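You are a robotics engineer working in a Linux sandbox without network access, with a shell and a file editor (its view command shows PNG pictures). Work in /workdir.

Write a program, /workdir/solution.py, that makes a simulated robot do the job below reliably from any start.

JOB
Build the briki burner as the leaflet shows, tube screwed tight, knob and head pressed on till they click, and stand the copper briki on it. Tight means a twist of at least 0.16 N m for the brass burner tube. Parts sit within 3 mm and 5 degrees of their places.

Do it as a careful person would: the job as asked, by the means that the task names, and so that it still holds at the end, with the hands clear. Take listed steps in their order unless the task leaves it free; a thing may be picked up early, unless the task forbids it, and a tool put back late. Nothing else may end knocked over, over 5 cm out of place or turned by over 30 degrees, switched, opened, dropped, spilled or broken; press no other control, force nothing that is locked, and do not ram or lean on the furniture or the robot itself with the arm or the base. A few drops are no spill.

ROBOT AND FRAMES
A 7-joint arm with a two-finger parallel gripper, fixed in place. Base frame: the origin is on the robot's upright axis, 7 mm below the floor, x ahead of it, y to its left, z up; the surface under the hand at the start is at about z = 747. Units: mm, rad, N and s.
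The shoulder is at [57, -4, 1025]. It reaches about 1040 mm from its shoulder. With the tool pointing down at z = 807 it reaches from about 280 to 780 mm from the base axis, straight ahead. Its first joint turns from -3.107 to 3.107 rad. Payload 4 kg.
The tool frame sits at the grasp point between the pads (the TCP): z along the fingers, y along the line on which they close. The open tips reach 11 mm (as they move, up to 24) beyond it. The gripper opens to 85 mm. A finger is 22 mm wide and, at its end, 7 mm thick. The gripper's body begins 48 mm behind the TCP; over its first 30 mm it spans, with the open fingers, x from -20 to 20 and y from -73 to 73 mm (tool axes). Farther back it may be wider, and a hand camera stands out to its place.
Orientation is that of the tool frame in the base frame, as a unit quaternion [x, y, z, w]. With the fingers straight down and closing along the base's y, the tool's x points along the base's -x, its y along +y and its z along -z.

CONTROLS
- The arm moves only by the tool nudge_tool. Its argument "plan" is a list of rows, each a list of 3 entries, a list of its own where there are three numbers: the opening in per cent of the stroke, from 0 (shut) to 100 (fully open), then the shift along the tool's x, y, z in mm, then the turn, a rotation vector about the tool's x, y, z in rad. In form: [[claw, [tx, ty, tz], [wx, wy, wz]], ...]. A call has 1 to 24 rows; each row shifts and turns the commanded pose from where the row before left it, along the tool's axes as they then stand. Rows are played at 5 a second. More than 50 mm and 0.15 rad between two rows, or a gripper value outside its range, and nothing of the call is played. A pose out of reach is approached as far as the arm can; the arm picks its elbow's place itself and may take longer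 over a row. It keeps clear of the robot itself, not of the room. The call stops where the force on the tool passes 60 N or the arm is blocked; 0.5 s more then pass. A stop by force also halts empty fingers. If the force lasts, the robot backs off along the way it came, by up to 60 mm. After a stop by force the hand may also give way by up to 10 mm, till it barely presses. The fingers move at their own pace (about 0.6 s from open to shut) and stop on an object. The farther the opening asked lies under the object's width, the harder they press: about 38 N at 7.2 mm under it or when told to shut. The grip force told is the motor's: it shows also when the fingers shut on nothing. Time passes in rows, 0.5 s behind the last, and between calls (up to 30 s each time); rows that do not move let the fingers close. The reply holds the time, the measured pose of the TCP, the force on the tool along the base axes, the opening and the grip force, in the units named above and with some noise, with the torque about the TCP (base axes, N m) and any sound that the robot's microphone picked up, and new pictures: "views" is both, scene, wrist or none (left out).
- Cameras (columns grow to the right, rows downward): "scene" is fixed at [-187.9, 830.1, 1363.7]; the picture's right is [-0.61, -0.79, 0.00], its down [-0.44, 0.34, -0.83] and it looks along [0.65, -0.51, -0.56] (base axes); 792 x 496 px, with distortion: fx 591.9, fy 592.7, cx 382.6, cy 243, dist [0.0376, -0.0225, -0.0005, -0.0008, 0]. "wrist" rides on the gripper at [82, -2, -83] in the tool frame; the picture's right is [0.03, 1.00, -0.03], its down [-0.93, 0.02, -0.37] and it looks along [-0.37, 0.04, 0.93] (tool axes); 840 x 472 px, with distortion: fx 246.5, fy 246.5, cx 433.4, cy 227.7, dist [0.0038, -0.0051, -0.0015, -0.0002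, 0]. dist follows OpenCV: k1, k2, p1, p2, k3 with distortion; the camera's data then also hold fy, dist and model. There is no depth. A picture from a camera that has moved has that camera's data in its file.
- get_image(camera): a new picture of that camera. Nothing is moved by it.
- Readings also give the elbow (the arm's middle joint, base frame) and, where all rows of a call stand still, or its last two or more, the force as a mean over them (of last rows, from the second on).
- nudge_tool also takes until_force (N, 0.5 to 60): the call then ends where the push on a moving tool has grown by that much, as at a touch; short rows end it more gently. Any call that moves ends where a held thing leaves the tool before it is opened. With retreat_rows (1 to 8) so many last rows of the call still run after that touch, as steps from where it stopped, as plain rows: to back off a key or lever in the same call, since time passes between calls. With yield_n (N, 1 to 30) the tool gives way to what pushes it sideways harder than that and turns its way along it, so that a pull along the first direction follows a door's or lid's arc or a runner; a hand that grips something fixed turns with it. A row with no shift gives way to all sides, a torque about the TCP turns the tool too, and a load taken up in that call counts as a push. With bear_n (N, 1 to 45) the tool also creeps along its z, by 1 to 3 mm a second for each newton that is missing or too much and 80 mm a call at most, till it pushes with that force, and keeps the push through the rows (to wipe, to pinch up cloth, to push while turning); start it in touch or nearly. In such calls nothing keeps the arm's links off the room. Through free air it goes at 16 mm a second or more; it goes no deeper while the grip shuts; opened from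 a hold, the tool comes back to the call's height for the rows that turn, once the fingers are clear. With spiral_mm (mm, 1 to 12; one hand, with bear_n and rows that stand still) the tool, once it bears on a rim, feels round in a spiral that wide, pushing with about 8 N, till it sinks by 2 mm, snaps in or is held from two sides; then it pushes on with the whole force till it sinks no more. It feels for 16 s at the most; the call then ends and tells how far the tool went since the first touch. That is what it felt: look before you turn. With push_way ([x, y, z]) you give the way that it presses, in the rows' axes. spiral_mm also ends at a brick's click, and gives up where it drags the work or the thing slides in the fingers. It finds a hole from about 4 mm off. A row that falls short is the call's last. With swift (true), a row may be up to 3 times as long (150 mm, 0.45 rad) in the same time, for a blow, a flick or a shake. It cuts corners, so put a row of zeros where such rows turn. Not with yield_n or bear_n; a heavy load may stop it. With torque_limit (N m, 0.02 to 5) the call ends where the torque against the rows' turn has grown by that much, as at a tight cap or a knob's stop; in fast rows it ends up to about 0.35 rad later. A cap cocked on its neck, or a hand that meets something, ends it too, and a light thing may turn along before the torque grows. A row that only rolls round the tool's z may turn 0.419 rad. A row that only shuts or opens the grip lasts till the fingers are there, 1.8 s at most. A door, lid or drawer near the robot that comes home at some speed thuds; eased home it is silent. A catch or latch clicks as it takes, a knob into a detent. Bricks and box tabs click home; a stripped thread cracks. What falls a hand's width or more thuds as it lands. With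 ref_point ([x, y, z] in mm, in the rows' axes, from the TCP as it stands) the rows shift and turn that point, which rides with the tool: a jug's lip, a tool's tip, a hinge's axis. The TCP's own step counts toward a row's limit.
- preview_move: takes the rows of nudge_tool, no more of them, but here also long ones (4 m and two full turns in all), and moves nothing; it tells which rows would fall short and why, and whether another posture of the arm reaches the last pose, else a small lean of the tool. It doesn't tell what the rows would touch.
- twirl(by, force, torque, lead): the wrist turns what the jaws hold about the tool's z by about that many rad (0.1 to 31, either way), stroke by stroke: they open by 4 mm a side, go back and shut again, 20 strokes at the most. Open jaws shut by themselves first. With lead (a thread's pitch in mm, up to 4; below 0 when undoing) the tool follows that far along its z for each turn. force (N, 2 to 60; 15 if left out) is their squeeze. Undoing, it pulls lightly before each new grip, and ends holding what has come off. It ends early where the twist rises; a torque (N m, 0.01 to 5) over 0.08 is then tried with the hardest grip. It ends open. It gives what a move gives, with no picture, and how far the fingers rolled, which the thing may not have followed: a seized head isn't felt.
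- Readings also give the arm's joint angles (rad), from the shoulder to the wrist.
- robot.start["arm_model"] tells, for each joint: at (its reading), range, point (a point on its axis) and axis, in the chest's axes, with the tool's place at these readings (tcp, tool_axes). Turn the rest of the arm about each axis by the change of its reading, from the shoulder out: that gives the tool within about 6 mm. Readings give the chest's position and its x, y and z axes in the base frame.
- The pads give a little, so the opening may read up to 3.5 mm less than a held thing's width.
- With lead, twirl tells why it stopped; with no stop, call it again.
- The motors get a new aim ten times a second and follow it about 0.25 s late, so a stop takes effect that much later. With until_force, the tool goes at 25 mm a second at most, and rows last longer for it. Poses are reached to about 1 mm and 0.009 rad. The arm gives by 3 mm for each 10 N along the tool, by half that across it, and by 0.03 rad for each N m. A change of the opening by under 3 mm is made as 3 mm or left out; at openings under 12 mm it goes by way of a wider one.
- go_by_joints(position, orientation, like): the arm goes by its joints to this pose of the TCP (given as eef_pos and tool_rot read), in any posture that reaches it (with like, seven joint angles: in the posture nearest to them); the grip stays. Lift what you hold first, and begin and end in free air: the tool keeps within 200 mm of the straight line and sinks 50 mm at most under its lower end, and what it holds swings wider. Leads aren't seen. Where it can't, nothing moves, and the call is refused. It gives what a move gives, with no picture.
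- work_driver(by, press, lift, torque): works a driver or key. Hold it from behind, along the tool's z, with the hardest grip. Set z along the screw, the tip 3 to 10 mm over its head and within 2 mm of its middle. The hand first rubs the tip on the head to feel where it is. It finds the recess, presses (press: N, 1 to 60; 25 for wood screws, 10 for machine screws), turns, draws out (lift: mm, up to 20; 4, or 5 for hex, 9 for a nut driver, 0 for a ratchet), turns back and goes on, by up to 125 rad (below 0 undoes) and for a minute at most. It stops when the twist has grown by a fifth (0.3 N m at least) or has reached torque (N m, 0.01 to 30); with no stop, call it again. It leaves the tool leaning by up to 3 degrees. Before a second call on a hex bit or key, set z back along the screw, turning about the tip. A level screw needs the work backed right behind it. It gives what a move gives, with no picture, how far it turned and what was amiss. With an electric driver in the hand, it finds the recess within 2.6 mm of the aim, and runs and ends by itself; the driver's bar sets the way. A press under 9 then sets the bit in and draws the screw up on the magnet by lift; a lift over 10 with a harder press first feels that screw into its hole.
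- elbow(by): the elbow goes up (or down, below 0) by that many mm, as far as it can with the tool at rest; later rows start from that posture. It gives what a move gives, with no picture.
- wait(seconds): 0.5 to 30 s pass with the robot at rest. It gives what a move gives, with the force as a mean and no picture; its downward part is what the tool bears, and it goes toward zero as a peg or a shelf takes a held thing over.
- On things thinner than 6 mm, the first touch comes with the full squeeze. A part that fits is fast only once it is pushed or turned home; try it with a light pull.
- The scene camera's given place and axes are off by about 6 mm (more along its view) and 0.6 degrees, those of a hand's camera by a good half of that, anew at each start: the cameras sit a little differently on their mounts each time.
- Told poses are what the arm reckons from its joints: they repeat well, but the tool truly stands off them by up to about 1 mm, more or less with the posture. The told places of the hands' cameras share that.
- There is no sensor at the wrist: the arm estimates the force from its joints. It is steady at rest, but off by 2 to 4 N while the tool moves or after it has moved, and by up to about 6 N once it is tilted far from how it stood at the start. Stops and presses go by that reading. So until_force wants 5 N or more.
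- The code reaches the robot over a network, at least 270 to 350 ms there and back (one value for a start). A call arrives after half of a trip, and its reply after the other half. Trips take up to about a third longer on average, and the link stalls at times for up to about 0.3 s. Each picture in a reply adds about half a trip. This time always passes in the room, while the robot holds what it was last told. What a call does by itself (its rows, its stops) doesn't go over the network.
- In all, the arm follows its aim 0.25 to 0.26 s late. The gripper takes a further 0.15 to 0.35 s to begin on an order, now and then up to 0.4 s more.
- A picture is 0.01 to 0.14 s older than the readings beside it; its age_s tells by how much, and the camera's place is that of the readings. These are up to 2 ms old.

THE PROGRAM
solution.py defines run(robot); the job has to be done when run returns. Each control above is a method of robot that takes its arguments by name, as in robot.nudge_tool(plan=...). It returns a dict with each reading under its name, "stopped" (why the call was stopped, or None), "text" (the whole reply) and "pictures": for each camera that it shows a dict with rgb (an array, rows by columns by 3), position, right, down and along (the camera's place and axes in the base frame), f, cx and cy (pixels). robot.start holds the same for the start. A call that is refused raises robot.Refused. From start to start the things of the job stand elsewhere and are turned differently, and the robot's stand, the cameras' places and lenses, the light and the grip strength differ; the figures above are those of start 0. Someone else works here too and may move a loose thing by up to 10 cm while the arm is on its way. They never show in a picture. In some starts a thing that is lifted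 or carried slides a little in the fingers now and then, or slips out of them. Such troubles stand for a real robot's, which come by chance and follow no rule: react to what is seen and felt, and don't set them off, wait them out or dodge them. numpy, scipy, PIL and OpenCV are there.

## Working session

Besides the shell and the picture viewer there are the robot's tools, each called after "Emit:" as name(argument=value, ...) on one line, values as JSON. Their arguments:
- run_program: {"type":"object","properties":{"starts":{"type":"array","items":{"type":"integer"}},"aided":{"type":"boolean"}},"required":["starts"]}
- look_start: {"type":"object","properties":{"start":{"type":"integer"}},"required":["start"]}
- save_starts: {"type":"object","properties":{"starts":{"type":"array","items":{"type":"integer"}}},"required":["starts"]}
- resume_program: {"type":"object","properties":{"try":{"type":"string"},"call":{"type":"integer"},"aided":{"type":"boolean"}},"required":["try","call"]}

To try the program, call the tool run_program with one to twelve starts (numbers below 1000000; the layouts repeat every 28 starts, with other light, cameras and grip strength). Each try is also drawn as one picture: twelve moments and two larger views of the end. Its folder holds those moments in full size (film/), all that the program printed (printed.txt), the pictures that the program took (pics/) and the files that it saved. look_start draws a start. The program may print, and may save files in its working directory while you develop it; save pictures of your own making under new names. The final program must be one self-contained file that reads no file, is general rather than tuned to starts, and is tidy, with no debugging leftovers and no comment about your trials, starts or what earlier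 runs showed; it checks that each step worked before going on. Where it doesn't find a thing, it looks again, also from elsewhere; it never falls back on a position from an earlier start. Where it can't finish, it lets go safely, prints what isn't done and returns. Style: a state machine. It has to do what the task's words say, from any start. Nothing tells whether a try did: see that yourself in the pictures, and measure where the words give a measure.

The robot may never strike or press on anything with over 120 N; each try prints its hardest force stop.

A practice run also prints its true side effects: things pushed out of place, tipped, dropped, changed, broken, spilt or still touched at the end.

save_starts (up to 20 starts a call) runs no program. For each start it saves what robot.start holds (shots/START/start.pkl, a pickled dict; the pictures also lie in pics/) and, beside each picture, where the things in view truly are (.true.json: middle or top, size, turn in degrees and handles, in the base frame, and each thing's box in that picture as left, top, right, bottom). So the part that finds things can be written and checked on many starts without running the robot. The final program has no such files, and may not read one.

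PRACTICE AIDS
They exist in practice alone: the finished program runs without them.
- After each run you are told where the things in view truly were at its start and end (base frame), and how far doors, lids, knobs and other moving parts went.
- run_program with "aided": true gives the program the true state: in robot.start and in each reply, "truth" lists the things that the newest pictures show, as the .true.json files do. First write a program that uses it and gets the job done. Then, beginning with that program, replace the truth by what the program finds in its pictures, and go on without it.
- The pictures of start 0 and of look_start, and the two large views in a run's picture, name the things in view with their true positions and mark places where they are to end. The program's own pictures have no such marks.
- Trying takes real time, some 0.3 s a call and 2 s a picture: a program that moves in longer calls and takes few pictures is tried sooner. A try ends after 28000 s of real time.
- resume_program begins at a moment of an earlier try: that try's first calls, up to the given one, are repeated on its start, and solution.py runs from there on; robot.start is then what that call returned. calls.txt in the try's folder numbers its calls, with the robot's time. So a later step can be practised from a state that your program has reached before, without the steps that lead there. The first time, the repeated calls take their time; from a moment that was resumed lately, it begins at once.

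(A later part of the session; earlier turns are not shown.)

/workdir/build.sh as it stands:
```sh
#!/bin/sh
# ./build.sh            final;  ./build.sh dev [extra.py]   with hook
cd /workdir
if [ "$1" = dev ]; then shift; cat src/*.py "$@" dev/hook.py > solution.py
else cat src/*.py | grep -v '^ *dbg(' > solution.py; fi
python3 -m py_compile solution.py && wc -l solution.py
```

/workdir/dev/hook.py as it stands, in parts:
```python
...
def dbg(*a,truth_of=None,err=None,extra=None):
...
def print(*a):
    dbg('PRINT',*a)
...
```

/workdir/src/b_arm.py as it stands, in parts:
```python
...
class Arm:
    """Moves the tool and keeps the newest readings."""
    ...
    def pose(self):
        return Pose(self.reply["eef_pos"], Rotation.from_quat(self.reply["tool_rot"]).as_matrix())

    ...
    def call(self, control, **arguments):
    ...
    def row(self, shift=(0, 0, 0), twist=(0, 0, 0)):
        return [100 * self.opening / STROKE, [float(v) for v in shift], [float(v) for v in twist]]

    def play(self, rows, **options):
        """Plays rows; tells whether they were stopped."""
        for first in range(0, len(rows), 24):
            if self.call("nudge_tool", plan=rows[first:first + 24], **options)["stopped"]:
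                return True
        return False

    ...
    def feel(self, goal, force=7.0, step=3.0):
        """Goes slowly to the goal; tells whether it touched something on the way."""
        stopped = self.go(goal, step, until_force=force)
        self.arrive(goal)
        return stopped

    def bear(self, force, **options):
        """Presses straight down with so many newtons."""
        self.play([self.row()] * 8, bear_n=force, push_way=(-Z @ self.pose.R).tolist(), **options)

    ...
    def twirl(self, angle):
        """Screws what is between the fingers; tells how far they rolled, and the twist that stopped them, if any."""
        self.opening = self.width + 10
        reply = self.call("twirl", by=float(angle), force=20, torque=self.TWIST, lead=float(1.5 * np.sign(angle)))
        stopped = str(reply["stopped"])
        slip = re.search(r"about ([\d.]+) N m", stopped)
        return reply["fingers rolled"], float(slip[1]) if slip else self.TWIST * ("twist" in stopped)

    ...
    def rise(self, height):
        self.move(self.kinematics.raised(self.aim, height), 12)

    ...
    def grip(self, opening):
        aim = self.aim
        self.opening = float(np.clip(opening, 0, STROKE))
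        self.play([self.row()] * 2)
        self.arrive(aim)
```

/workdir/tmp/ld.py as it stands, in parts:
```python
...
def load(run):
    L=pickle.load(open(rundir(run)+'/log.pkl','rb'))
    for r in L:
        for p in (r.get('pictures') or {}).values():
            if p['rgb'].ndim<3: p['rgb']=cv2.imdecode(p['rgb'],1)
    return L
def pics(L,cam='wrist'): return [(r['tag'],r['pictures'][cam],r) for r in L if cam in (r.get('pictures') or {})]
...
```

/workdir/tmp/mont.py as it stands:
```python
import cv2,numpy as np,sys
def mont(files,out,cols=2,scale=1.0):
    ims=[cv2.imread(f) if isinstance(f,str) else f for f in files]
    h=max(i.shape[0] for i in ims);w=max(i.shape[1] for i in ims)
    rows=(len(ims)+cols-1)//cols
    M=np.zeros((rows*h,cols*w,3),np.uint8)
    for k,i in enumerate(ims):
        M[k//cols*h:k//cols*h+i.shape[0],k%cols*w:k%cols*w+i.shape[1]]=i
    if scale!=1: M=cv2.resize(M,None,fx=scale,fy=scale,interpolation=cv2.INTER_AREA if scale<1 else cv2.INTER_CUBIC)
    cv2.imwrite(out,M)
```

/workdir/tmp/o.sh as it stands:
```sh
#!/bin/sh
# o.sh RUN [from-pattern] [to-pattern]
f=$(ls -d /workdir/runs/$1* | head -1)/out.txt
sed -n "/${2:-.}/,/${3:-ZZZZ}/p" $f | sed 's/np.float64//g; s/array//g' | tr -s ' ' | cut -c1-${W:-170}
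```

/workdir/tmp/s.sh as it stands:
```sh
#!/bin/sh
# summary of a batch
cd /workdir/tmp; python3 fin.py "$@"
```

```bash
cd /workdir && tmp/s.sh 027; W=200 tmp/o.sh 027_start64 "STATE screw" "STATE choose shield"; W=200 tmp/o.sh 027_start75 "STATE screw" "STATE choose shield"
```

```text
027_start64 L8 t869 F36 snaps2 ref1 briki off292.9 yaw-5 tilt0 dz 0 1 -0 0 -36,0,0 -130
     1 stopped: it turns too hard, or the strokes slip, at about 0.20 N m
     1 heard: thud
     2 support 3: it slipped out of the fingers
     6 support 3: it is no longer where it was seen
     1 Not done: support 3, briki.
027_start75 L19 t632 F38 snaps2 ref0 briki off1.0 yaw1 tilt1 dz 0 0 -1 -1 -1,0,0 -1
STATE screw tube
 #98 bear<screw {'bear_n': 10} t249 [424.0, 515.9, 841.9] F [-2.0, -1.6, 9.5] w 20.0 q3 0.01
 #99 twirl<screw {'by': 20.0, 'force': 20, 'torque': 0.25, 'lead': 1.5} t310 [423.8, 516.5, 839.5] F [-0.1, 0.2, 0.4] w 30.8 q3 0.54
 | fingers rolled: 15.533
 | strokes: 6
 #100 twirl<screw {'by': 20.0, 'force': 20, 'torque': 0.25, 'lead': 1.5} t351 [424.1, 516.5, 837.5] F [0.6, 0.7, 1.0] w 31.3 q3 0.42
 | fingers rolled: 5.585
 | strokes: 4
 | stopped: it turns too hard, or the strokes slip, at about 0.20 N m
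 #101 grip<wrench<screw t352 [424.1, 516.5, 837.5] F [0.7, 0.6, 1.0] w 20.0 q3 0.42
 #102 bear<wrench<screw {'bear_n': 12} t355 [424.2, 516.5, 837.5] F [-1.6, -2.5, 11.2] w 20.0 q3 0.42
 #103 wrench<screw {'bear_n': 12, 'torque_limit': 0.3} t360 [424.7, 517.0, 837.3] F [-0.2, 1.4, 1.4] w 20.0 q3 0.44
 | stopped in row 14: the torque grew by the amount asked; the commanded pose is now the measured one
 #104 bear<wrench<screw {'bear_n': 1} t363 [424.7, 517.0, 837.3] F [0.1, 1.6, 1.0] w 20.0 q3 0.44
 #105 grip<screw t364 [424.7, 517.0, 837.3] F [0.0, 1.3, 0.6] w 37.3 q3 0.44
 #106 go<move<rise t366 [424.3, 517.4, 887.7] F [-0.8, 1.3, 0.3] w 37.3 q3 0.45
 #107 swing<travel<look_at t374 [392.5, 470.9, 919.0] F [-0.8, -0.2, 1.6] w 37.3 q3 -0.04
spot drum (([424.54, 517.73, 733.96]), (0.6363190052965213))
tank [ 2.09 -1.17 0. -0.02] q 0.12 n 92 shown 1.00 ERR [ 1.6 -0.4 0. ] 30.3 tilt 0
tank [-0.28 -0.09 0. 0. ] q 1.00 n 93 shown 1.00 ERR [-0.7 0.6 0. ] 0.2 tilt 0
STATE check tube
seated tube [ 0.05 -0.09 5.62 0. ] q 0.90 in 0.98 shown 1.00 ERR [-0.7 0.5 5.2] 0.0 tilt 0
check [ 0.05 -0.09 5.62] True
STATE go_on tube
STATE choose shield
STATE screw tube
 #97 bear<screw {'bear_n': 10} t263 [425.0, 444.8, 850.1] F [-4.9, -4.5, 10.8] w 20.5 q3 -0.01
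 #98 twirl<screw {'by': 20.0, 'force': 20, 'torque': 0.25, 'lead': 1.5} t325 [425.6, 445.8, 846.1] F [1.1, -0.1, -1.6] w 31.4 q3 0.64
 | fingers rolled: 15.882
 | strokes: 6
 #99 twirl<screw {'by': 20.0, 'force': 20, 'torque': 0.25, 'lead': 1.5} t374 [425.7, 446.3, 844.3] F [1.5, 0.8, -1.0] w 31.4 q3 -0.00
 | fingers rolled: 6.702
 | strokes: 5
 | stopped: the twist at the wrist rose to the torque asked for
 #100 grip<screw t375 [425.7, 446.3, 844.4] F [1.5, 0.9, -0.9] w 38.4 q3 -0.00
 #101 go<move<rise t377 [425.8, 445.9, 894.7] F [0.8, -0.1, -1.4] w 38.4 q3 -0.00
 #102 swing<travel<look_at t380 [385.5, 403.6, 925.9] F [2.1, 0.5, -1.2] w 38.4 q3 -0.02
spot drum (([425.18, 446.57, 740.76]), (0.6738939018726268))
tank [ 0.09 -0.23 0. -0.03] q 0.36 n 97 shown 1.00 ERR [-1.7 0.3 0. ] 10.6 tilt 0
tank [ 0.33 -0.12 0. -0.01] q 1.00 n 98 shown 1.00 ERR [-1.5 0.4 0. ] 0.5 tilt 0
STATE check tube
seated tube [-0.19 0.05 6.35 0. ] q 1.00 in 0.98 shown 1.00 ERR [-1.7 0.5 6.1] 0.0 tilt 0
check [-0.19 0.05 6.35] True
STATE go_on tube
STATE choose shield
```

```bash
cd /workdir && W=170 tmp/o.sh 027_start64 "STATE choose support" | grep -v '^ #' | head -220
```

```text
STATE choose support 1
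grasp 1.32 ('0.13', ([ 0.59, 0.55, 0. , 1.95, 0.3 , 0.61, -1.51]))
STATE approach support 1
sight block [ 0.46 -0.54 0. -0. ] q 1.00 in 0.97 shown 0.70 ERR [-0.4 0.6 0.6] -0.0 tilt 0
sight block [-0.11 0.19 0. 0. ] q 1.00 in 0.97 shown 0.56 ERR [-0.5 0.8 0.6] 0.0 tilt 0
STATE pick support 1
STATE carry support 1
 TRUE support 1 [ 0.6 -0.06 -2.23] tilt 0 vs 0 w 5.7
tank [-0.43 -0.04 0. -0. ] q 1.00 n 35 shown 0.53 ERR [-1. 0.3 0. ] 0.2 tilt 0
STATE lower support 1
 TRUE support 1 [-0.09 0.7 -0.45] tilt 0 vs 0 w 5.7
tank [-0.05 -0.09 0. -0. ] q 1.00 n 13 shown 0.16 ERR [-1. 0.2 0. ] 0.2 tilt 0
drum [-2.22 -1.73 0. 0. ] q 0.74 n 42 in 0.59
 | stopped in row 16: the force on the tool changed by as much as was asked; the commanded pose now lies on the row's line, as far along as the tool got
height -0.5 entry 23.0
 TRUE support 1 [ 0.15 0.57 -0.88] tilt 0 vs 0 w 5.7
STATE release support 1
STATE check support 1
seated support 1 [ 0.23 -0.18 0.85 0. ] q 0.65 in 0.98 shown 1.00 ERR [-0.7 0.5 0.5] 0.2 tilt 0
check [ 0.23 -0.18 0.85] False
STATE go_on support 1
STATE choose support 2
grasp 1.01 ('0.13', ([ 0.61, 0.61, 0. , 1.82, 0.28, 0.68, -1.51]))
STATE approach support 2
sight block [ 0.22 -0.03 0. 0. ] q 1.00 in 0.97 shown 0.83 ERR [0.7 0.7 0.6] 0.1 tilt 0
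sight block [-0.57 -0.43 0. -0. ] q 1.00 in 0.97 shown 0.75 ERR [0.2 0.3 0.6] 0.1 tilt 0
STATE pick support 2
STATE carry support 2
 TRUE support 2 [-1.23 0.61 4.24] tilt 0 vs 0 w 5.7
tank [-0.22 -0.07 0. -0. ] q 1.00 n 30 shown 0.45 ERR [-1.2 0.3 0. ] 0.0 tilt 0
STATE lower support 2
 TRUE support 2 [-1.67 -0.67 3.28] tilt 0 vs 0 w 5.7
tank [ 0.22 -0.12 0. -0. ] q 1.00 n 12 shown 0.15 ERR [-1. 0.1 0. ] 0.0 tilt 0
drum [ 1.08 -0.71 0. 0. ] q 0.86 n 42 in 0.77
 | stopped in row 16: the force on the tool changed by as much as was asked; the commanded pose now lies on the row's line, as far along as the tool got
height 3.8 entry 23.0
 TRUE support 2 [-1.47 0.53 3.3 ] tilt 0 vs 0 w 5.7
STATE release support 2
STATE check support 2
seated support 2 [0.1 0.19 0.08 0. ] q 0.96 in 0.97 shown 1.00 ERR [ 0.1 1.3 -0.3] 0.0 tilt 0
check [0.1 0.19 0.08] False
STATE go_on support 2
STATE choose support 3
grasp 1.21 ('0.13', ([0.55, 0.49, 0. , 2.07, 0.34, 0.54, 1.62]))
STATE approach support 3
sight block [-0.48 0.1 0. 0. ] q 1.00 in 0.98 shown 0.95 ERR [-0.3 0.4 0.6] 0.1 tilt 0
sight block [ 0.02 0.31 0. -0. ] q 0.99 in 0.98 shown 0.95 ERR [-0.3 0.7 0.6] 0.0 tilt 0
STATE pick support 3
STATE carry support 3
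 | heard: thud
 | stopped: the held thing left the tool; the commanded pose is now the measured one
PRINT support 3: it slipped out of the fingers
STATE recover support 3
STATE find support 3
spot support 3 [([444.0, 409.0, 740.0], 90, 0.5), ([469.0, 319.0, 740.0], 90, 0.44), ([464.0, 332.0, 740.0], 90, 0.44)] ERR [ 3.1 -2. 13.2] 0.0 tilt 71
spot support 3 [([466.0, 326.0, 739.0], 72, 0.8), ([438.0, 413.0, 739.0], 72, 0.51), ([471.0, 308.0, 739.0], 72, 0.4)] ERR [0.1 0.2 0.4] 0.0 tilt 71
STATE choose support 3
grasp inf None
grasp 0.54 ('1.18', ([ 0.84, 0.89, 0. , 1.4 , 0.08, 0.88, -2.15]))
STATE approach support 3
sight support 3 [-0.25 0.54 0. 0. ] q 0.86 in 0.98 shown 1.00 ERR [-0.2 0.8 0.4] 0.0 tilt 71
sight support 3 [-0.1 0.53 0. -0. ] q 0.90 in 0.98 shown 1.00 ERR [-0.3 1.3 0.4] 0.0 tilt 71
STATE pick support 3
STATE carry support 3
 | stopped: the held thing left the tool; the commanded pose is now the measured one
PRINT support 3: it slipped out of the fingers
STATE recover support 3
STATE find support 3
spot support 3 [([467.0, 289.0, 737.0], 90, 0.61), ([396.0, 348.0, 739.0], 72, 0.4), ([466.0, 287.0, 740.0], 90, 0.34)] ERR [ 0.1 0.4 -0.2] 0.0 tilt 90
spot support 3 [([467.0, 289.0, 737.0], 90, 0.67), ([467.0, 289.0, 737.0], 90, 0.67), ([401.0, 347.0, 737.0], 90, 0.46)] ERR [ 0.2 0.2 -0.2] 0.0 tilt 90
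STATE choose support 3
grasp inf None
grasp 2.15 ('0.65', ([ 1.25, 1.09, 0. , 1.54, 0.91, 1.18, -2.63]))
STATE approach support 3
sight support 3 [-0.32 -0.17 0. 0. ] q 0.87 in 0.98 shown 0.89 ERR [-0.2 0. -0.2] 0.0 tilt 90
sight support 3 [-0.01 -0.1 0. 0. ] q 0.90 in 0.98 shown 0.83 ERR [-0.2 -0.1 -0.2] 0.0 tilt 90
STATE pick support 3
STATE carry support 3
 TRUE support 3 [-0.38 0.63 -0.05] tilt 0 vs 0 w 11.6
sight block [ 0.12 -0.49 0. -0. ] q 1.00 in 0.94 shown 0.65 ERR [-0.2 0.2 0.6] -0.1 tilt 0
STATE lower support 3
 TRUE support 3 [-0.51 0.77 -0.2 ] tilt 0 vs 0 w 11.6
sight block [-0.29 -0.11 0. 0. ] q 1.00 in 0.96 shown 0.92 ERR [-0.5 0.1 0.6] 0.0 tilt 0
 | stopped in row 13: the force on the tool changed by as much as was asked; the commanded pose now lies on the row's line, as far along as the tool got
height 0.7 entry 18.3
 TRUE support 3 [0.05 0.57 0.38] tilt 0 vs 0 w 11.6
STATE release support 3
STATE choose support 3
grasp 1.17 ('0.13', ([0.5 , 0.5 , 0. , 2.05, 0.23, 0.56, 1.76]))
STATE approach support 3
sight block [-0.31 0.13 0. -0. ] q 0.99 in 0.97 shown 0.95 ERR [-0.8 0.3 0.6] -0.0 tilt 0
sight block [-0.12 -0.09 0. -0. ] q 0.97 in 0.96 shown 0.95 ERR [-0.9 0.2 0.6] -0.0 tilt 0
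PRINT support 3: it is no longer where it was seen
STATE recover support 3
STATE find support 3
spot block [([448.0, 185.0, 734.0], 0, 0.55), ([448.0, 185.0, 734.0], 0, 0.54)] ERR [-0.6 0. 0.6] -0.1 tilt 0
spot block [([448.0, 185.0, 734.0], 0, 0.68), ([448.0, 185.0, 734.0], 0, 0.67)] ERR [-0.7 -0. 0.6] -0.0 tilt 0
slots [0.74 0.23 0.03]
STATE choose support 3
grasp 1.21 ('0.13', ([0.55, 0.49, 0. , 2.07, 0.34, 0.54, 1.62]))
STATE approach support 3
sight block [-0.19 0.21 0. 0. ] q 1.00 in 0.97 shown 0.95 ERR [-0.9 0.2 0.6] -0.0 tilt 0
sight block [ 0.09 0.22 0. -0. ] q 0.98 in 0.96 shown 0.95 ERR [-0.8 0.4 0.6] -0.1 tilt 0
PRINT support 3: it is no longer where it was seen
STATE recover support 3
STATE find support 3
spot block [([448.0, 185.0, 734.0], 0, 0.56), ([448.0, 185.0, 734.0], 0, 0.55)] ERR [-0.9 0. 0.6] -0.1 tilt 0
spot block [([448.0, 185.0, 734.0], 0, 0.68), ([448.0, 185.0, 734.0], 0, 0.68)] ERR [-0.9 0. 0.6] -0.1 tilt 0
slots [0.76 0.22 0.02]
STATE choose support 3
grasp 1.21 ('0.13', ([0.55, 0.49, 0. , 2.07, 0.34, 0.54, 1.62]))
STATE approach support 3
sight block [-0.1 0.1 0. 0. ] q 1.00 in 0.97 shown 0.94 ERR [-1. 0.1 0.6] -0.0 tilt 0
sight block [ 0.08 0.14 0. -0. ] q 0.99 in 0.96 shown 0.95 ERR [-0.9 0.3 0.6] -0.1 tilt 0
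PRINT support 3: it is no longer where it was seen
STATE recover support 3
STATE find support 3
spot block [([448.0, 185.0, 734.0], 0, 0.53), ([448.0, 185.0, 734.0], 0, 0.52)] ERR [-0.6 0.1 0.6] -0.1 tilt 0
spot block [([448.0, 185.0, 734.0], 0, 0.67), ([448.0, 185.0, 734.0], 0, 0.66)] ERR [-0.7 -0. 0.6] -0.0 tilt 0
slots [0.76 0.23 0.04]
STATE choose support 3
grasp 1.21 ('0.13', ([0.55, 0.49, 0. , 2.07, 0.34, 0.54, 1.62]))
STATE approach support 3
sight block [-0.2 0.05 0. 0. ] q 1.00 in 0.97 shown 0.95 ERR [-0.9 0. 0.6] -0.0 tilt 0
sight block [ 0.13 0.48 0. -0. ] q 0.98 in 0.96 shown 0.95 ERR [-0.7 0.5 0.6] -0.1 tilt 0
PRINT support 3: it is no longer where it was seen
STATE recover support 3
STATE find support 3
spot block [([448.0, 185.0, 734.0], 0, 0.59), ([448.0, 185.0, 734.0], 0, 0.58)] ERR [-0.5 -0.1 0.6] -0.1 tilt 0
spot block [([448.0, 185.0, 734.0], 0, 0.7), ([448.0, 185.0, 734.0], 0, 0.69)] ERR [-0.7 -0.2 0.6] -0.0 tilt 0
slots [0.85 0.19 0.04]
STATE choose support 3
grasp 1.21 ('0.13', ([0.55, 0.49, 0. , 2.07, 0.34, 0.54, 1.62]))
STATE approach support 3
sight block [-0.14 0.13 0. 0. ] q 1.00 in 0.97 shown 0.95 ERR [-0.8 -0. 0.6] -0.0 tilt 0
sight block [-0.04 0.36 0. -0. ] q 0.99 in 0.96 shown 0.95 ERR [-0.9 0.3 0.6] -0.1 tilt 0
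PRINT support 3: it is no longer where it was seen
STATE recover support 3
STATE find support 3
spot block [([448.0, 185.0, 734.0], 0, 0.57), ([448.0, 185.0, 734.0], 0, 0.56)] ERR [-0.6 -0. 0.6] -0.1 tilt 0
spot block [([448.0, 185.0, 734.0], 0, 0.69), ([448.0, 185.0, 734.0], 0, 0.68)] ERR [-0.7 -0.1 0.6] -0.1 tilt 0
slots [0.86 0.2 0.03]
STATE choose support 3
grasp 1.21 ('0.13', ([0.55, 0.49, 0. , 2.07, 0.34, 0.54, 1.62]))
STATE approach support 3
sight block [-0.32 0.04 0. 0. ] q 0.99 in 0.98 shown 0.95 ERR [-1. -0.1 0.6] -0.0 tilt 0
sight block [ 0.33 0.41 0. -0. ] q 0.99 in 0.96 shown 0.95 ERR [-0.7 0.3 0.6] -0.1 tilt 0
PRINT support 3: it is no longer where it was seen
STATE give_up support 3
STATE finish support 3
PRINT Not done: support 3, briki.
```

View /workdir/runs/027_start64/film.png

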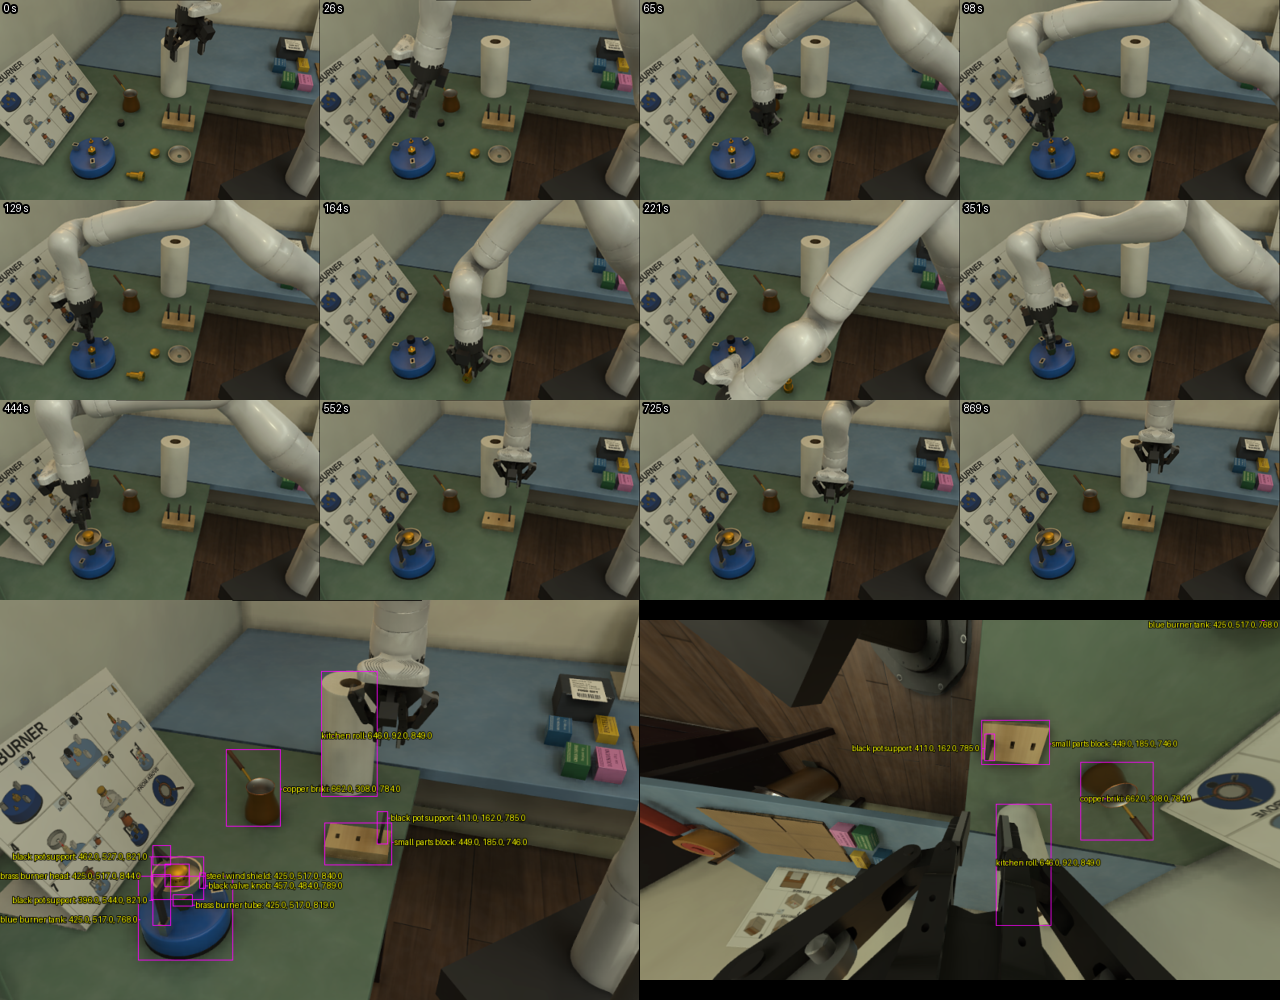

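```bash
cd /workdir/tmp && cat dv.py ld.py sh.py | head -90; python3 - <<'E'
from rp import *
L=load('027_start64');P=pics(L)
for k,p in enumerate(P):
    if k>45: print(k,p[0],end=' | ')
print()
for r in L:
    if 'screw' in r['tag']: print(r['name'],r['tag'],r['wrist_torque'],r['joint angles'][6],r['tool_rot'],r.get('heard'))
E
grep -h -A3 'twirl' ../runs/02[3-7]*/out.txt | grep -E 'stopped|twirl' | cut -c1-130 | head -70
```

```text
from ld import *
import glob as _g,json,time
for f in sorted(_g.glob('/workdir/src/*.py')): exec(compile(open(f).read(),f,'exec'))
QUIET=[0]
def dbg(*a,**k):
    if a and not QUIET[0]: print(*a)
def mkview(p,r,mount,wrist=True):
    if not wrist: return View(p)
    return View(p,mount,Pose(r['eef_pos'],Rotation.from_quat(r['tool_rot']).as_matrix()),r['grip_width'])
def canvas(v,g=.75): return np.ascontiguousarray((255*(np.clip(v.image,0,255)/255)**g).astype(np.uint8)[:,:,::-1])
def draw(v,items,zoom=None,size=400,screens=()):
    """items: (shape,pose)"""
    E=[Edges(v,s,p,screens) for s,p in items];im=canvas(v)
    px=np.vstack([e.pixels for e in E])
    if len(px)==0: return cv2.resize(im,(size,size))
    c=(px.max(0)+px.min(0))/2;z=zoom or size/(np.ptp(px,axis=0).max()+24)
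    M=np.array([[z,0,size/2-z*c[0]],[0,z,size/2-z*c[1]]]);im=cv2.warpAffine(im,M,(size,size),flags=cv2.INTER_CUBIC)
    for u in px: cv2.circle(im,tuple(np.rint((M[:,:2]@u+M[:,2])*8).astype(int).tolist()),8,(255,0,255),-1,cv2.LINE_AA,3)
    return im
def truth(L):
    T={}
    for r in L:
        for t in r.get('truth',[]) or []:
            l=T.setdefault(t['name'].split()[-1],[])
            if all(np.linalg.norm(np.subtract(t['centre'],o['centre']))>5 for o in l): l.append(t)
    return T
def true_poses(T,tz=None):
    s=T['tank'][0]['size'][0]/150;tz=tz or T['tank'][0]['foot_top_z'][0];out=[]
    for k in ('tank','knob','head','shield','tube','block','briki','support'):
        for t in T.get(k,[]):
            y=np.radians(t['yaw']);R=about_z(y-(np.pi/2 if k=='tank' else 0))@about_y({'tube':np.radians(98.3),'support':SLOT_LEAN}.get(k,0))
            c=np.vstack(SHAPES[k].solids)*s;c=(c.max(0)+c.min(0))/2;p=np.array(t['centre'])-R@c
            if k not in('tube','support'): p[2]=tz
            out.append((k,Pose(p,R)))
    return out,s
import pickle,cv2,numpy as np,glob
from mont import mont
np.set_printoptions(suppress=True,precision=2,linewidth=200)
def rundir(run): return sorted(glob.glob('/workdir/runs/%s*'%run))[0]
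def load(run):
    L=pickle.load(open(rundir(run)+'/log.pkl','rb'))
    for r in L:
        for p in (r.get('pictures') or {}).values():
            if p['rgb'].ndim<3: p['rgb']=cv2.imdecode(p['rgb'],1)
    return L
def pics(L,cam='wrist'): return [(r['tag'],r['pictures'][cam],r) for r in L if cam in (r.get('pictures') or {})]
def allpics(L): return [(r['tag'],list(r['pictures'].values())[-1],r) for r in L if r.get('pictures')]
def bgr(p): return np.ascontiguousarray(p['rgb'][:,:,::-1])
# python3 sh.py RUN k1,k2,... [crop]  -> a.jpg   (k = wrist picture number, start picture = 0)
import sys
from ld import *
L=load(sys.argv[1]);P=pics(L);ks=[int(k) for k in sys.argv[2].split(',')];w=int(sys.argv[3]) if len(sys.argv)>3 else 840
ims=[]
for k in ks:
    im=(255*(bgr(P[k][1])/255)**.7).astype(np.uint8);h=min(472,w)
    im=im[236-h//2:236+h//2,420-w//2:420+w//2];z=min(1500/min(len(ks),4 if w<840 else 2)/w,3);im=cv2.resize(im,None,fx=z,fy=z,interpolation=cv2.INTER_CUBIC)
    cv2.putText(im,'%d %s'%(k,P[k][0][5:]),(4,16),0,.5,(0,255,255));ims.append(im)
n=4 if w<840 else 2
ims+=[ims[0]*0]*(-len(ims)%n if len(ims)>n else 0)
cv2.imwrite('/workdir/tmp/a.jpg',np.vstack([np.hstack(ims[i:i+n]) for i in range(0,len(ims),n)]))
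46 look<check | 47 look<sight<approach | 48 look<sight<approach | 49 look<look_at<looks_round | 50 look<look_at<looks_round | 51 look<sight<approach | 52 look<sight<approach | 53 look<look_at<looks_round | 54 look<look_at<looks_round | 55 look<sight<approach | 56 look<sight<approach | 57 look<sight<carry | 58 look<sight<lower | 59 look<sight<approach | 60 look<sight<approach | 61 look<look_at<looks_round | 62 look<look_at<looks_round | 63 look<look_at<looks_round | 64 look<look_at<looks_round | 65 look<sight<approach | 66 look<sight<approach | 67 look<look_at<looks_round | 68 look<look_at<looks_round | 69 look<look_at<looks_round | 70 look<look_at<looks_round | 71 look<sight<approach | 72 look<sight<approach | 73 look<look_at<looks_round | 74 look<look_at<looks_round | 75 look<look_at<looks_round | 76 look<look_at<looks_round | 77 look<sight<approach | 78 look<sight<approach | 79 look<look_at<looks_round | 80 look<look_at<looks_round | 81 look<look_at<looks_round | 82 look<look_at<looks_round | 83 look<sight<approach | 84 look<sight<approach | 85 look<look_at<looks_round | 86 look<look_at<looks_round | 87 look<look_at<looks_round | 88 look<look_at<looks_round | 89 look<sight<approach | 90 look<sight<approach | 
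nudge_tool bear<screw [-0.15, -0.02, 0.16] -0.136 [0.918, 0.396, -0.003, 0.001] None
twirl twirl<screw [-0.04, -0.02, 0.06] -2.841 [-0.473, 0.881, 0.004, 0.001] None
twirl twirl<screw [-0.18, 0.09, 0.11] -2.396 [-0.678, 0.735, 0.001, 0.003] None
nudge_tool grip<wrench<screw [-0.17, 0.1, 0.13] -2.396 [-0.679, 0.734, 0.001, 0.003] None
nudge_tool bear<wrench<screw [-0.3, 0.19, 0.11] -2.396 [-0.678, 0.735, 0.001, 0.003] None
nudge_tool wrench<screw [-0.26, 0.04, 0.09] -2.496 [-0.637, 0.771, 0.001, 0.005] None
nudge_tool bear<wrench<screw [-0.26, 0.03, 0.09] -2.494 [-0.637, 0.771, 0.002, 0.005] None
nudge_tool grip<screw [-0.24, 0.03, 0.11] -2.494 [-0.637, 0.771, 0.002, 0.005] None
  #101 twirl<screw {'by': 20.0, 'force': 20, 'torque': 0.3, 'lead': 1.5} t339 [468.6, 462.9, 863.9] F [3.2, 2.4, -2.2] w 34.3 q3 0
  #102 twirl<screw {'by': 20.0, 'force': 20, 'torque': 0.3, 'lead': 1.5} t389 [468.0, 463.6, 862.9] F [3.4, 2.3, -1.8] w 34.3 q3 -
      | stopped: the twist at the wrist rose to the torque asked for
  #82 twirl<screw {'by': 20.0, 'force': 20, 'torque': 0.3, 'lead': 1.5} t282 [495.4, 356.7, 839.6] F [2.0, 1.0, 0.8] w 29.2 q3 0.6
  #83 twirl<screw {'by': 20.0, 'force': 20, 'torque': 0.3, 'lead': 1.5} t345 [495.0, 357.2, 838.1] F [1.0, 1.2, 0.7] w 29.2 q3 -0.
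      | stopped: the twist at the wrist rose to the torque asked for
  #74 twirl<screw {'by': 20.0, 'force': 20, 'torque': 0.3, 'lead': 1.5} t272 [495.7, 356.1, 838.8] F [0.9, -0.2, -0.5] w 29.2 q3 0
  #75 twirl<screw {'by': 20.0, 'force': 20, 'torque': 0.3, 'lead': 1.5} t335 [496.2, 356.5, 837.5] F [1.6, -1.3, 0.1] w 29.2 q3 -0
      | stopped: the twist at the wrist rose to the torque asked for
  #88 twirl<screw {'by': 20.0, 'force': 20, 'torque': 0.3, 'lead': 1.5} t297 [608.6, 333.5, 841.7] F [-0.4, 0.0, 1.2] w 32.3 q3 0.
  #89 twirl<screw {'by': 20.0, 'force': 20, 'torque': 0.3, 'lead': 1.5} t362 [608.6, 334.1, 839.5] F [-0.4, 0.4, 0.8] w 32.3 q3 0.
      | stopped: the twist at the wrist rose to the torque asked for
  #116 twirl<screw {'by': 20.0, 'force': 20, 'torque': 0.3, 'lead': 1.5} t368 [441.9, 229.6, 843.0] F [-0.3, -0.7, -1.1] w 32.4 q3
  #117 twirl<screw {'by': 20.0, 'force': 20, 'torque': 0.3, 'lead': 1.5} t405 [441.3, 229.7, 842.0] F [-0.2, 0.1, -1.4] w 32.4 q3 
      | stopped: the twist at the wrist rose to the torque asked for
  #97 twirl<screw {'by': 20.0, 'force': 20, 'torque': 0.3, 'lead': 1.5} t314 [423.4, 514.5, 838.9] F [0.1, 0.1, 0.7] w 31.3 q3 0.5
  #98 twirl<screw {'by': 20.0, 'force': 20, 'torque': 0.3, 'lead': 1.5} t389 [421.2, 513.9, 835.8] F [-0.9, 0.3, 1.2] w 31.3 q3 -0
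      | stopped: it turns too hard, or the strokes slip, at about 0.23 N m
  #79 twirl<screw {'by': 20.0, 'force': 20, 'torque': 0.3, 'lead': 1.5} t277 [469.1, 184.6, 853.4] F [1.2, -0.6, -0.2] w 29.6 q3 0
  #80 twirl<screw {'by': 20.0, 'force': 20, 'torque': 0.3, 'lead': 1.5} t316 [469.4, 184.5, 852.9] F [-0.5, -0.7, 0.0] w 29.6 q3 0
      | stopped: it turns too hard, or the strokes slip, at about 0.22 N m
  #87 twirl<screw {'by': 20.0, 'force': 20, 'torque': 0.3, 'lead': 1.5} t298 [492.3, 405.3, 846.0] F [-0.3, -1.4, -1.2] w 29.5 q3 
  #88 twirl<screw {'by': 20.0, 'force': 20, 'torque': 0.3, 'lead': 1.5} t375 [492.8, 405.4, 842.7] F [0.9, -2.1, 1.8] w 29.5 q3 -0
      | stopped: the twist at the wrist rose to the torque asked for
  #76 twirl<screw {'by': 20.0, 'force': 20, 'torque': 0.3, 'lead': 1.5} t281 [644.0, 292.9, 840.4] F [0.3, 0.9, 0.6] w 31.6 q3 0.5
  #77 twirl<screw {'by': 20.0, 'force': 20, 'torque': 0.3, 'lead': 1.5} t328 [643.3, 292.7, 839.3] F [-0.3, -0.5, 0.4] w 31.6 q3 0
      | stopped: the twist at the wrist rose to the torque asked for
  #88 twirl<screw {'by': 20.0, 'force': 20, 'torque': 0.3, 'lead': 1.5} t289 [563.3, 319.4, 842.1] F [-0.7, -1.1, 3.3] w 31.2 q3 0
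  #89 twirl<screw {'by': 20.0, 'force': 20, 'torque': 0.3, 'lead': 1.5} t355 [563.4, 319.0, 839.5] F [-1.2, -1.0, 2.3] w 31.2 q3 0
      | stopped: the twist at the wrist rose to the torque asked for
  #69 twirl<screw {'by': 20.0, 'force': 20, 'torque': 0.3, 'lead': 1.5} t270 [462.5, 256.1, 843.2] F [-0.6, -0.1, -0.3] w 32.3 q3 
  #70 twirl<screw {'by': 20.0, 'force': 20, 'torque': 0.3, 'lead': 1.5} t334 [462.3, 256.1, 840.7] F [0.5, 1.0, -0.6] w 32.3 q3 0.
      | stopped: the twist at the wrist rose to the torque asked for
  #81 twirl<screw {'by': 20.0, 'force': 20, 'torque': 0.3, 'lead': 1.5} t297 [402.4, 371.1, 843.5] F [0.1, 0.4, -0.5] w 29.7 q3 0.
  #82 twirl<screw {'by': 20.0, 'force': 20, 'torque': 0.3, 'lead': 1.5} t359 [402.4, 371.0, 840.7] F [0.3, 0.1, -0.8] w 30.8 q3 0.
      | stopped: the twist at the wrist rose to the torque asked for
  #99 twirl<screw {'by': 20.0, 'force': 20, 'torque': 0.3, 'lead': 1.5} t305 [517.7, 440.8, 844.3] F [1.0, 0.0, 0.5] w 32.0 q3 0.5
  #100 twirl<screw {'by': 20.0, 'force': 20, 'torque': 0.3, 'lead': 1.5} t370 [517.8, 440.1, 840.9] F [-0.2, -1.7, 1.2] w 32.0 q3 
      | stopped: the twist at the wrist rose to the torque asked for
  #156 twirl<screw {'by': 20.0, 'force': 20, 'torque': 0.3, 'lead': 1.5} t452 [532.1, 346.8, 843.6] F [0.1, 1.5, -0.6] w 31.6 q3 0
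  #157 twirl<screw {'by': 20.0, 'force': 20, 'torque': 0.3, 'lead': 1.5} t517 [532.0, 347.5, 840.9] F [0.9, 2.1, -1.8] w 31.6 q3 0
      | stopped: the twist at the wrist rose to the torque asked for
  #88 twirl<screw {'by': 20.0, 'force': 20, 'torque': 0.3, 'lead': 1.5} t295 [556.8, 324.0, 856.9] F [-0.5, -0.5, -1.5] w 32.5 q3 
  #89 twirl<screw {'by': 20.0, 'force': 20, 'torque': 0.3, 'lead': 1.5} t346 [557.2, 324.3, 855.0] F [-0.1, 1.2, -0.2] w 32.5 q3 -
      | stopped: it turns too hard, or the strokes slip, at about 0.29 N m
  #73 twirl<screw {'by': 20.0, 'force': 20, 'torque': 0.3, 'lead': 1.5} t276 [483.2, 467.7, 852.4] F [1.2, 0.1, -0.8] w 34.4 q3 0.
  #74 twirl<screw {'by': 20.0, 'force': 20, 'torque': 0.3, 'lead': 1.5} t350 [483.1, 467.3, 849.3] F [2.1, -0.4, -1.4] w 34.4 q3 -
      | stopped: the twist at the wrist rose to the torque asked for
  #99 twirl<screw {'by': 20.0, 'force': 20, 'torque': 0.25, 'lead': 1.5} t310 [423.8, 516.5, 839.5] F [-0.1, 0.2, 0.4] w 30.8 q3 0
  #100 twirl<screw {'by': 20.0, 'force': 20, 'torque': 0.25, 'lead': 1.5} t351 [424.1, 516.5, 837.5] F [0.6, 0.7, 1.0] w 31.3 q3 0
      | stopped: it turns too hard, or the strokes slip, at about 0.20 N m
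  #98 twirl<screw {'by': 20.0, 'force': 20, 'torque': 0.25, 'lead': 1.5} t325 [425.6, 445.8, 846.1] F [1.1, -0.1, -1.6] w 31.4 q3 
  #99 twirl<screw {'by': 20.0, 'force': 20, 'torque': 0.25, 'lead': 1.5} t374 [425.7, 446.3, 844.3] F [1.5, 0.8, -1.0] w 31.4 q3 -
      | stopped: the twist at the wrist rose to the torque asked for
```

```bash
cd /workdir && grep -n twirl runs/027_start64/calls.txt; cat > dev/e7.py <<'E'


def run(robot):
    arm = Arm(robot)
    def note(tag):
        arm.play([arm.row()] * 3)
        r = robot.get_image(camera="scene")
        T = {t['name'].split()[-1]: t for t in r['truth']}
        dbg('M', tag, 'tz %.3f' % arm.reply['wrist_torque'][2], 'F', arm.force, 'hand %.1f' % np.degrees(arm.pose.yaw),
            'tank', T['tank']['yaw'], 'tube', T.get('tube', {}).get('yaw'), T.get('tube', {}).get('foot_top_z'), arm.reply.get('heard'))
    note('start')
    arm.grip(0)
    arm.opening = arm.width + 10
    arm.call("twirl", by=20.0, force=20, torque=0.1, lead=1.5)
    note('twirled')
    arm.grip(0)
    note('gripped')
    arm.bear(15)
    note('borne')
    base = arm.reply['wrist_torque'][2]
    for k in range(24):
        arm.play([arm.row(twist=0.0175 * Z)] * 2)
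        note(k)
        if arm.reply['wrist_torque'][2] - base > 0.33:
            break
    arm.bear(1)
    note('eased')
    arm.grip(40)
    note('open')
    arm.rise(60)
E
./build.sh dev dev/e7.py; cd tmp; python3 sh.py 027_start64 47,48,59,60 470
```

```text
124:124 310.3 s twirl
125:125 350.6 s twirl
1971 solution.py
```

View /workdir/tmp/a.jpg

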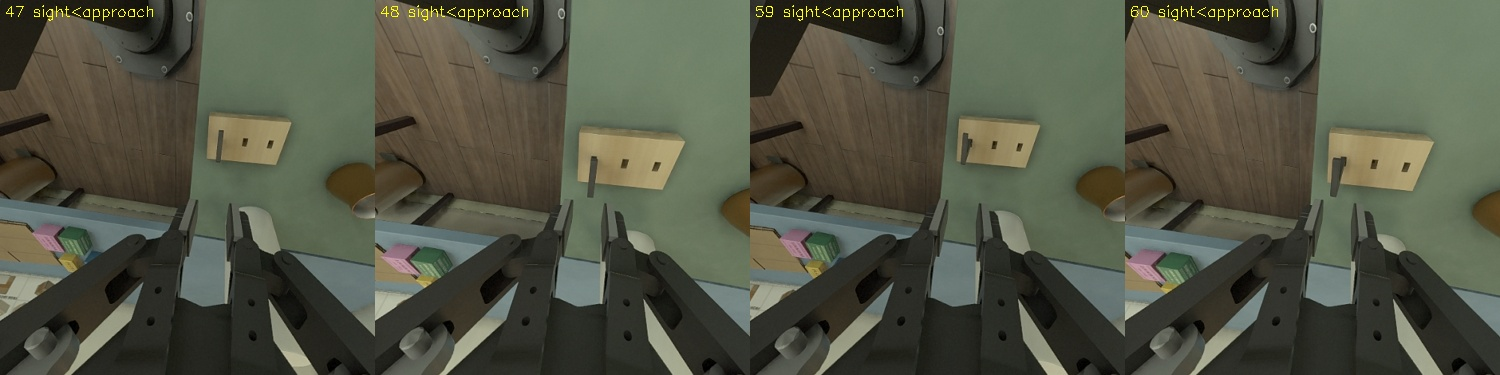

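Emit:
resume_program(try="027_start64", call=124, aided=true)

```text
start 64: the program ran to its end; ended at 449 s after 91 calls; force stops 0; side effects: none; picture: runs/028_start64/film.png
truly, at the start (base frame, mm): blue burner tank middle [424.0, 516.0, 768.0], turned 77.0 degrees; steel wind shield middle [313.0, 265.0, 742.0], turned -113.0 degrees; black pot support middle [413.0, 165.0, 785.0], turned -39.0 degrees; black pot support middle [438.0, 195.0, 785.0], turned -39.0 degrees; black pot support middle [462.0, 225.0, 785.0], turned -39.0 degrees; copper briki middle [662.0, 308.0, 784.0], turned 10.0 degrees; black valve knob middle [548.0, 375.0, 743.0], turned 130.0 degrees; brass burner tube middle [305.0, 426.0, 746.0], turned 47.0 degrees; brass burner head middle [357.0, 332.0, 743.0], turned 32.0 degrees; small parts block middle [450.0, 185.0, 746.0], turned -39.0 degrees; kitchen roll middle [646.0, 92.0, 849.0], turned -42.0 degrees
truly, at the end (base frame, mm): blue burner tank middle [423.0, 516.0, 768.0], turned 73.0 degrees; steel wind shield middle [313.0, 265.0, 742.0], turned -113.0 degrees; black pot support middle [413.0, 165.0, 785.0], turned -39.0 degrees; black pot support middle [438.0, 195.0, 785.0], turned -39.0 degrees; black pot support middle [462.0, 225.0, 785.0], turned -39.0 degrees; copper briki middle [662.0, 308.0, 784.0], turned 10.0 degrees; black valve knob middle [467.0, 502.0, 789.0], turned 173.0 degrees; brass burner tube middle [423.0, 516.0, 819.0], turned 27.0 degrees; brass burner head middle [357.0, 332.0, 743.0], turned 32.0 degrees; blue trough lid middle [267.0, 602.0, 749.0], turned 59.0 degrees; briki burner leaflet middle [693.0, 592.0, 860.0], turned -42.0 degrees; batter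 sieve middle [199.0, 627.0, 744.0], turned 59.0 degrees; tumbler middle [382.0, 799.0, 780.0], turned -172.0 degrees; small parts block middle [450.0, 185.0, 746.0], turned -39.0 degrees; batter trough middle [135.0, 702.0, 759.0], turned 47.0 degrees; pepper mill middle [499.0, 910.0, 824.0], turned -38.0 degrees
```

```bash
cd /workdir && grep -E '^M|\|' runs/028_start64/out.txt | cut -c1-170
```

```text
M start tz 0.000 F [-0.01  0.56  1.43] hand -123.9 tank 75.0 tube 5.0 [793.0, 848.0] None
      | fingers rolled: 5.62
      | strokes: 4
      | stopped: the twist at the wrist rose to the torque asked for
M twirled tz 0.120 F [-0.38  1.22  1.41] hand -28.4 tank 75.0 tube 40.0 [792.0, 847.0] None
M gripped tz 0.130 F [-0.35  1.26  1.49] hand -28.4 tank 75.0 tube 40.0 [792.0, 847.0] None
M borne tz 0.130 F [-3.21 -2.88 14.36] hand -28.4 tank 75.0 tube 40.0 [792.0, 847.0] None
M 0 tz 0.100 F [-3.02 -3.21 14.52] hand -30.1 tank 75.0 tube 39.0 [792.0, 847.0] None
M 1 tz 0.250 F [-3.16 -3.72 14.32] hand -32.0 tank 75.0 tube 37.0 [792.0, 847.0] None
M 2 tz 0.350 F [-3.48 -2.7  14.34] hand -33.9 tank 75.0 tube 35.0 [792.0, 847.0] None
M 3 tz 0.390 F [-3.32 -2.3  13.97] hand -36.0 tank 75.0 tube 33.0 [792.0, 847.0] None
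M 4 tz 0.360 F [-2.93 -2.78 14.2 ] hand -37.9 tank 75.0 tube 31.0 [792.0, 847.0] None
M 5 tz 0.320 F [-3.03 -2.79 13.96] hand -40.1 tank 75.0 tube 29.0 [792.0, 847.0] None
M 6 tz 0.410 F [-2.71 -3.17 14.15] hand -41.6 tank 75.0 tube 29.0 [792.0, 847.0] None
M 7 tz 0.290 F [-2.65 -2.53 14.  ] hand -43.9 tank 75.0 tube 29.0 [792.0, 847.0] None
M 8 tz 0.330 F [-2.88 -2.19 13.82] hand -45.8 tank 75.0 tube 29.0 [792.0, 847.0] None
M 9 tz 0.380 F [-2.46 -2.97 14.4 ] hand -48.2 tank 75.0 tube 29.0 [792.0, 847.0] None
M 10 tz 0.340 F [-2.39 -3.27 14.43] hand -49.7 tank 75.0 tube 29.0 [792.0, 847.0] None
M 11 tz 0.300 F [-2.68 -3.77 14.62] hand -51.6 tank 75.0 tube 29.0 [792.0, 847.0] None
M 12 tz 0.310 F [-1.81 -3.67 13.95] hand -53.6 tank 74.0 tube 28.0 [792.0, 847.0] None
M 13 tz 0.320 F [-0.57 -1.11 12.27] hand -55.7 tank 74.0 tube 28.0 [792.0, 847.0] None
M 14 tz 0.300 F [-0.48 -0.55 11.74] hand -57.4 tank 74.0 tube 28.0 [792.0, 847.0] None
M 15 tz 0.230 F [-0.51 -0.82 12.03] hand -59.7 tank 74.0 tube 28.0 [792.0, 847.0] None
M 16 tz 0.130 F [-1.17 -1.59 11.8 ] hand -61.5 tank 74.0 tube 28.0 [792.0, 847.0] None
M 17 tz 0.160 F [-2.15 -0.6  11.83] hand -63.8 tank 74.0 tube 28.0 [792.0, 847.0] None
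M 18 tz 0.150 F [-2.9  -1.15 11.81] hand -65.9 tank 74.0 tube 28.0 [792.0, 847.0] None
M 19 tz 0.230 F [-2.68 -0.41 11.23] hand -67.8 tank 74.0 tube 28.0 [792.0, 847.0] None
M 20 tz 0.300 F [-3.64 -0.37 12.16] hand -69.8 tank 74.0 tube 28.0 [792.0, 847.0] None
M 21 tz 0.430 F [-3.43 -0.22 11.85] hand -71.6 tank 74.0 tube 28.0 [792.0, 847.0] None
M 22 tz 0.350 F [-2.98  1.11 10.41] hand -73.5 tank 74.0 tube 28.0 [792.0, 847.0] None
M 23 tz 0.420 F [-2.68  1.42 10.51] hand -75.5 tank 73.0 tube 27.0 [792.0, 847.0] None
M eased tz 0.100 F [-0.29  3.83  1.24] hand -76.0 tank 73.0 tube 27.0 [792.0, 847.0] None
M open tz -0.020 F [-0.74  1.64  0.58] hand -76.0 tank 73.0 tube 27.0 [792.0, 847.0] None
```

```bash
cd /workdir && python3 - <<'E'
t=open('dev/e7.py').read()
t=t.replace("""    note('twirled')
""","""    note('twirled')
    arm.grip(36)
    arm.feel(arm.pose + -14 * Z, 8)
""").replace("arm.bear(15)","arm.bear(12)").replace("> 0.33","> 0.6")
open('dev/e7.py','w').write(t)
E
./build.sh dev dev/e7.py
```

```text
1973 solution.py
```

Emit:
resume_program(try="027_start64", call=124, aided=true)

```text
start 64: the program ran to its end; ended at 452 s after 93 calls; force stops 0; side effects: none; picture: runs/029_start64/film.png
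truly, at the start (base frame, mm): blue burner tank middle [424.0, 516.0, 768.0], turned 77.0 degrees; steel wind shield middle [313.0, 265.0, 742.0], turned -113.0 degrees; black pot support middle [413.0, 165.0, 785.0], turned -39.0 degrees; black pot support middle [438.0, 195.0, 785.0], turned -39.0 degrees; black pot support middle [462.0, 225.0, 785.0], turned -39.0 degrees; copper briki middle [662.0, 308.0, 784.0], turned 10.0 degrees; black valve knob middle [548.0, 375.0, 743.0], turned 130.0 degrees; brass burner tube middle [305.0, 426.0, 746.0], turned 47.0 degrees; brass burner head middle [357.0, 332.0, 743.0], turned 32.0 degrees; small parts block middle [450.0, 185.0, 746.0], turned -39.0 degrees; kitchen roll middle [646.0, 92.0, 849.0], turned -42.0 degrees
truly, at the end (base frame, mm): blue burner tank middle [423.0, 516.0, 768.0], turned 52.0 degrees; steel wind shield middle [313.0, 265.0, 742.0], turned -113.0 degrees; black pot support middle [413.0, 165.0, 785.0], turned -39.0 degrees; black pot support middle [438.0, 195.0, 785.0], turned -39.0 degrees; black pot support middle [462.0, 225.0, 785.0], turned -39.0 degrees; copper briki middle [662.0, 308.0, 784.0], turned 10.0 degrees; black valve knob middle [459.0, 488.0, 789.0], turned 153.0 degrees; brass burner tube middle [423.0, 516.0, 819.0], turned 6.0 degrees; brass burner head middle [357.0, 332.0, 743.0], turned 32.0 degrees; blue trough lid middle [267.0, 602.0, 749.0], turned 59.0 degrees; briki burner leaflet middle [693.0, 592.0, 860.0], turned -42.0 degrees; batter sieve middle [199.0, 627.0, 744.0], turned 59.0 degrees; tumbler middle [382.0, 799.0, 780.0], turned -172.0 degrees; small parts block middle [450.0, 185.0, 746.0], turned -39.0 degrees; batter trough middle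 [135.0, 702.0, 759.0], turned 47.0 degrees; pepper mill middle [499.0, 910.0, 824.0], turned -38.0 degrees
```

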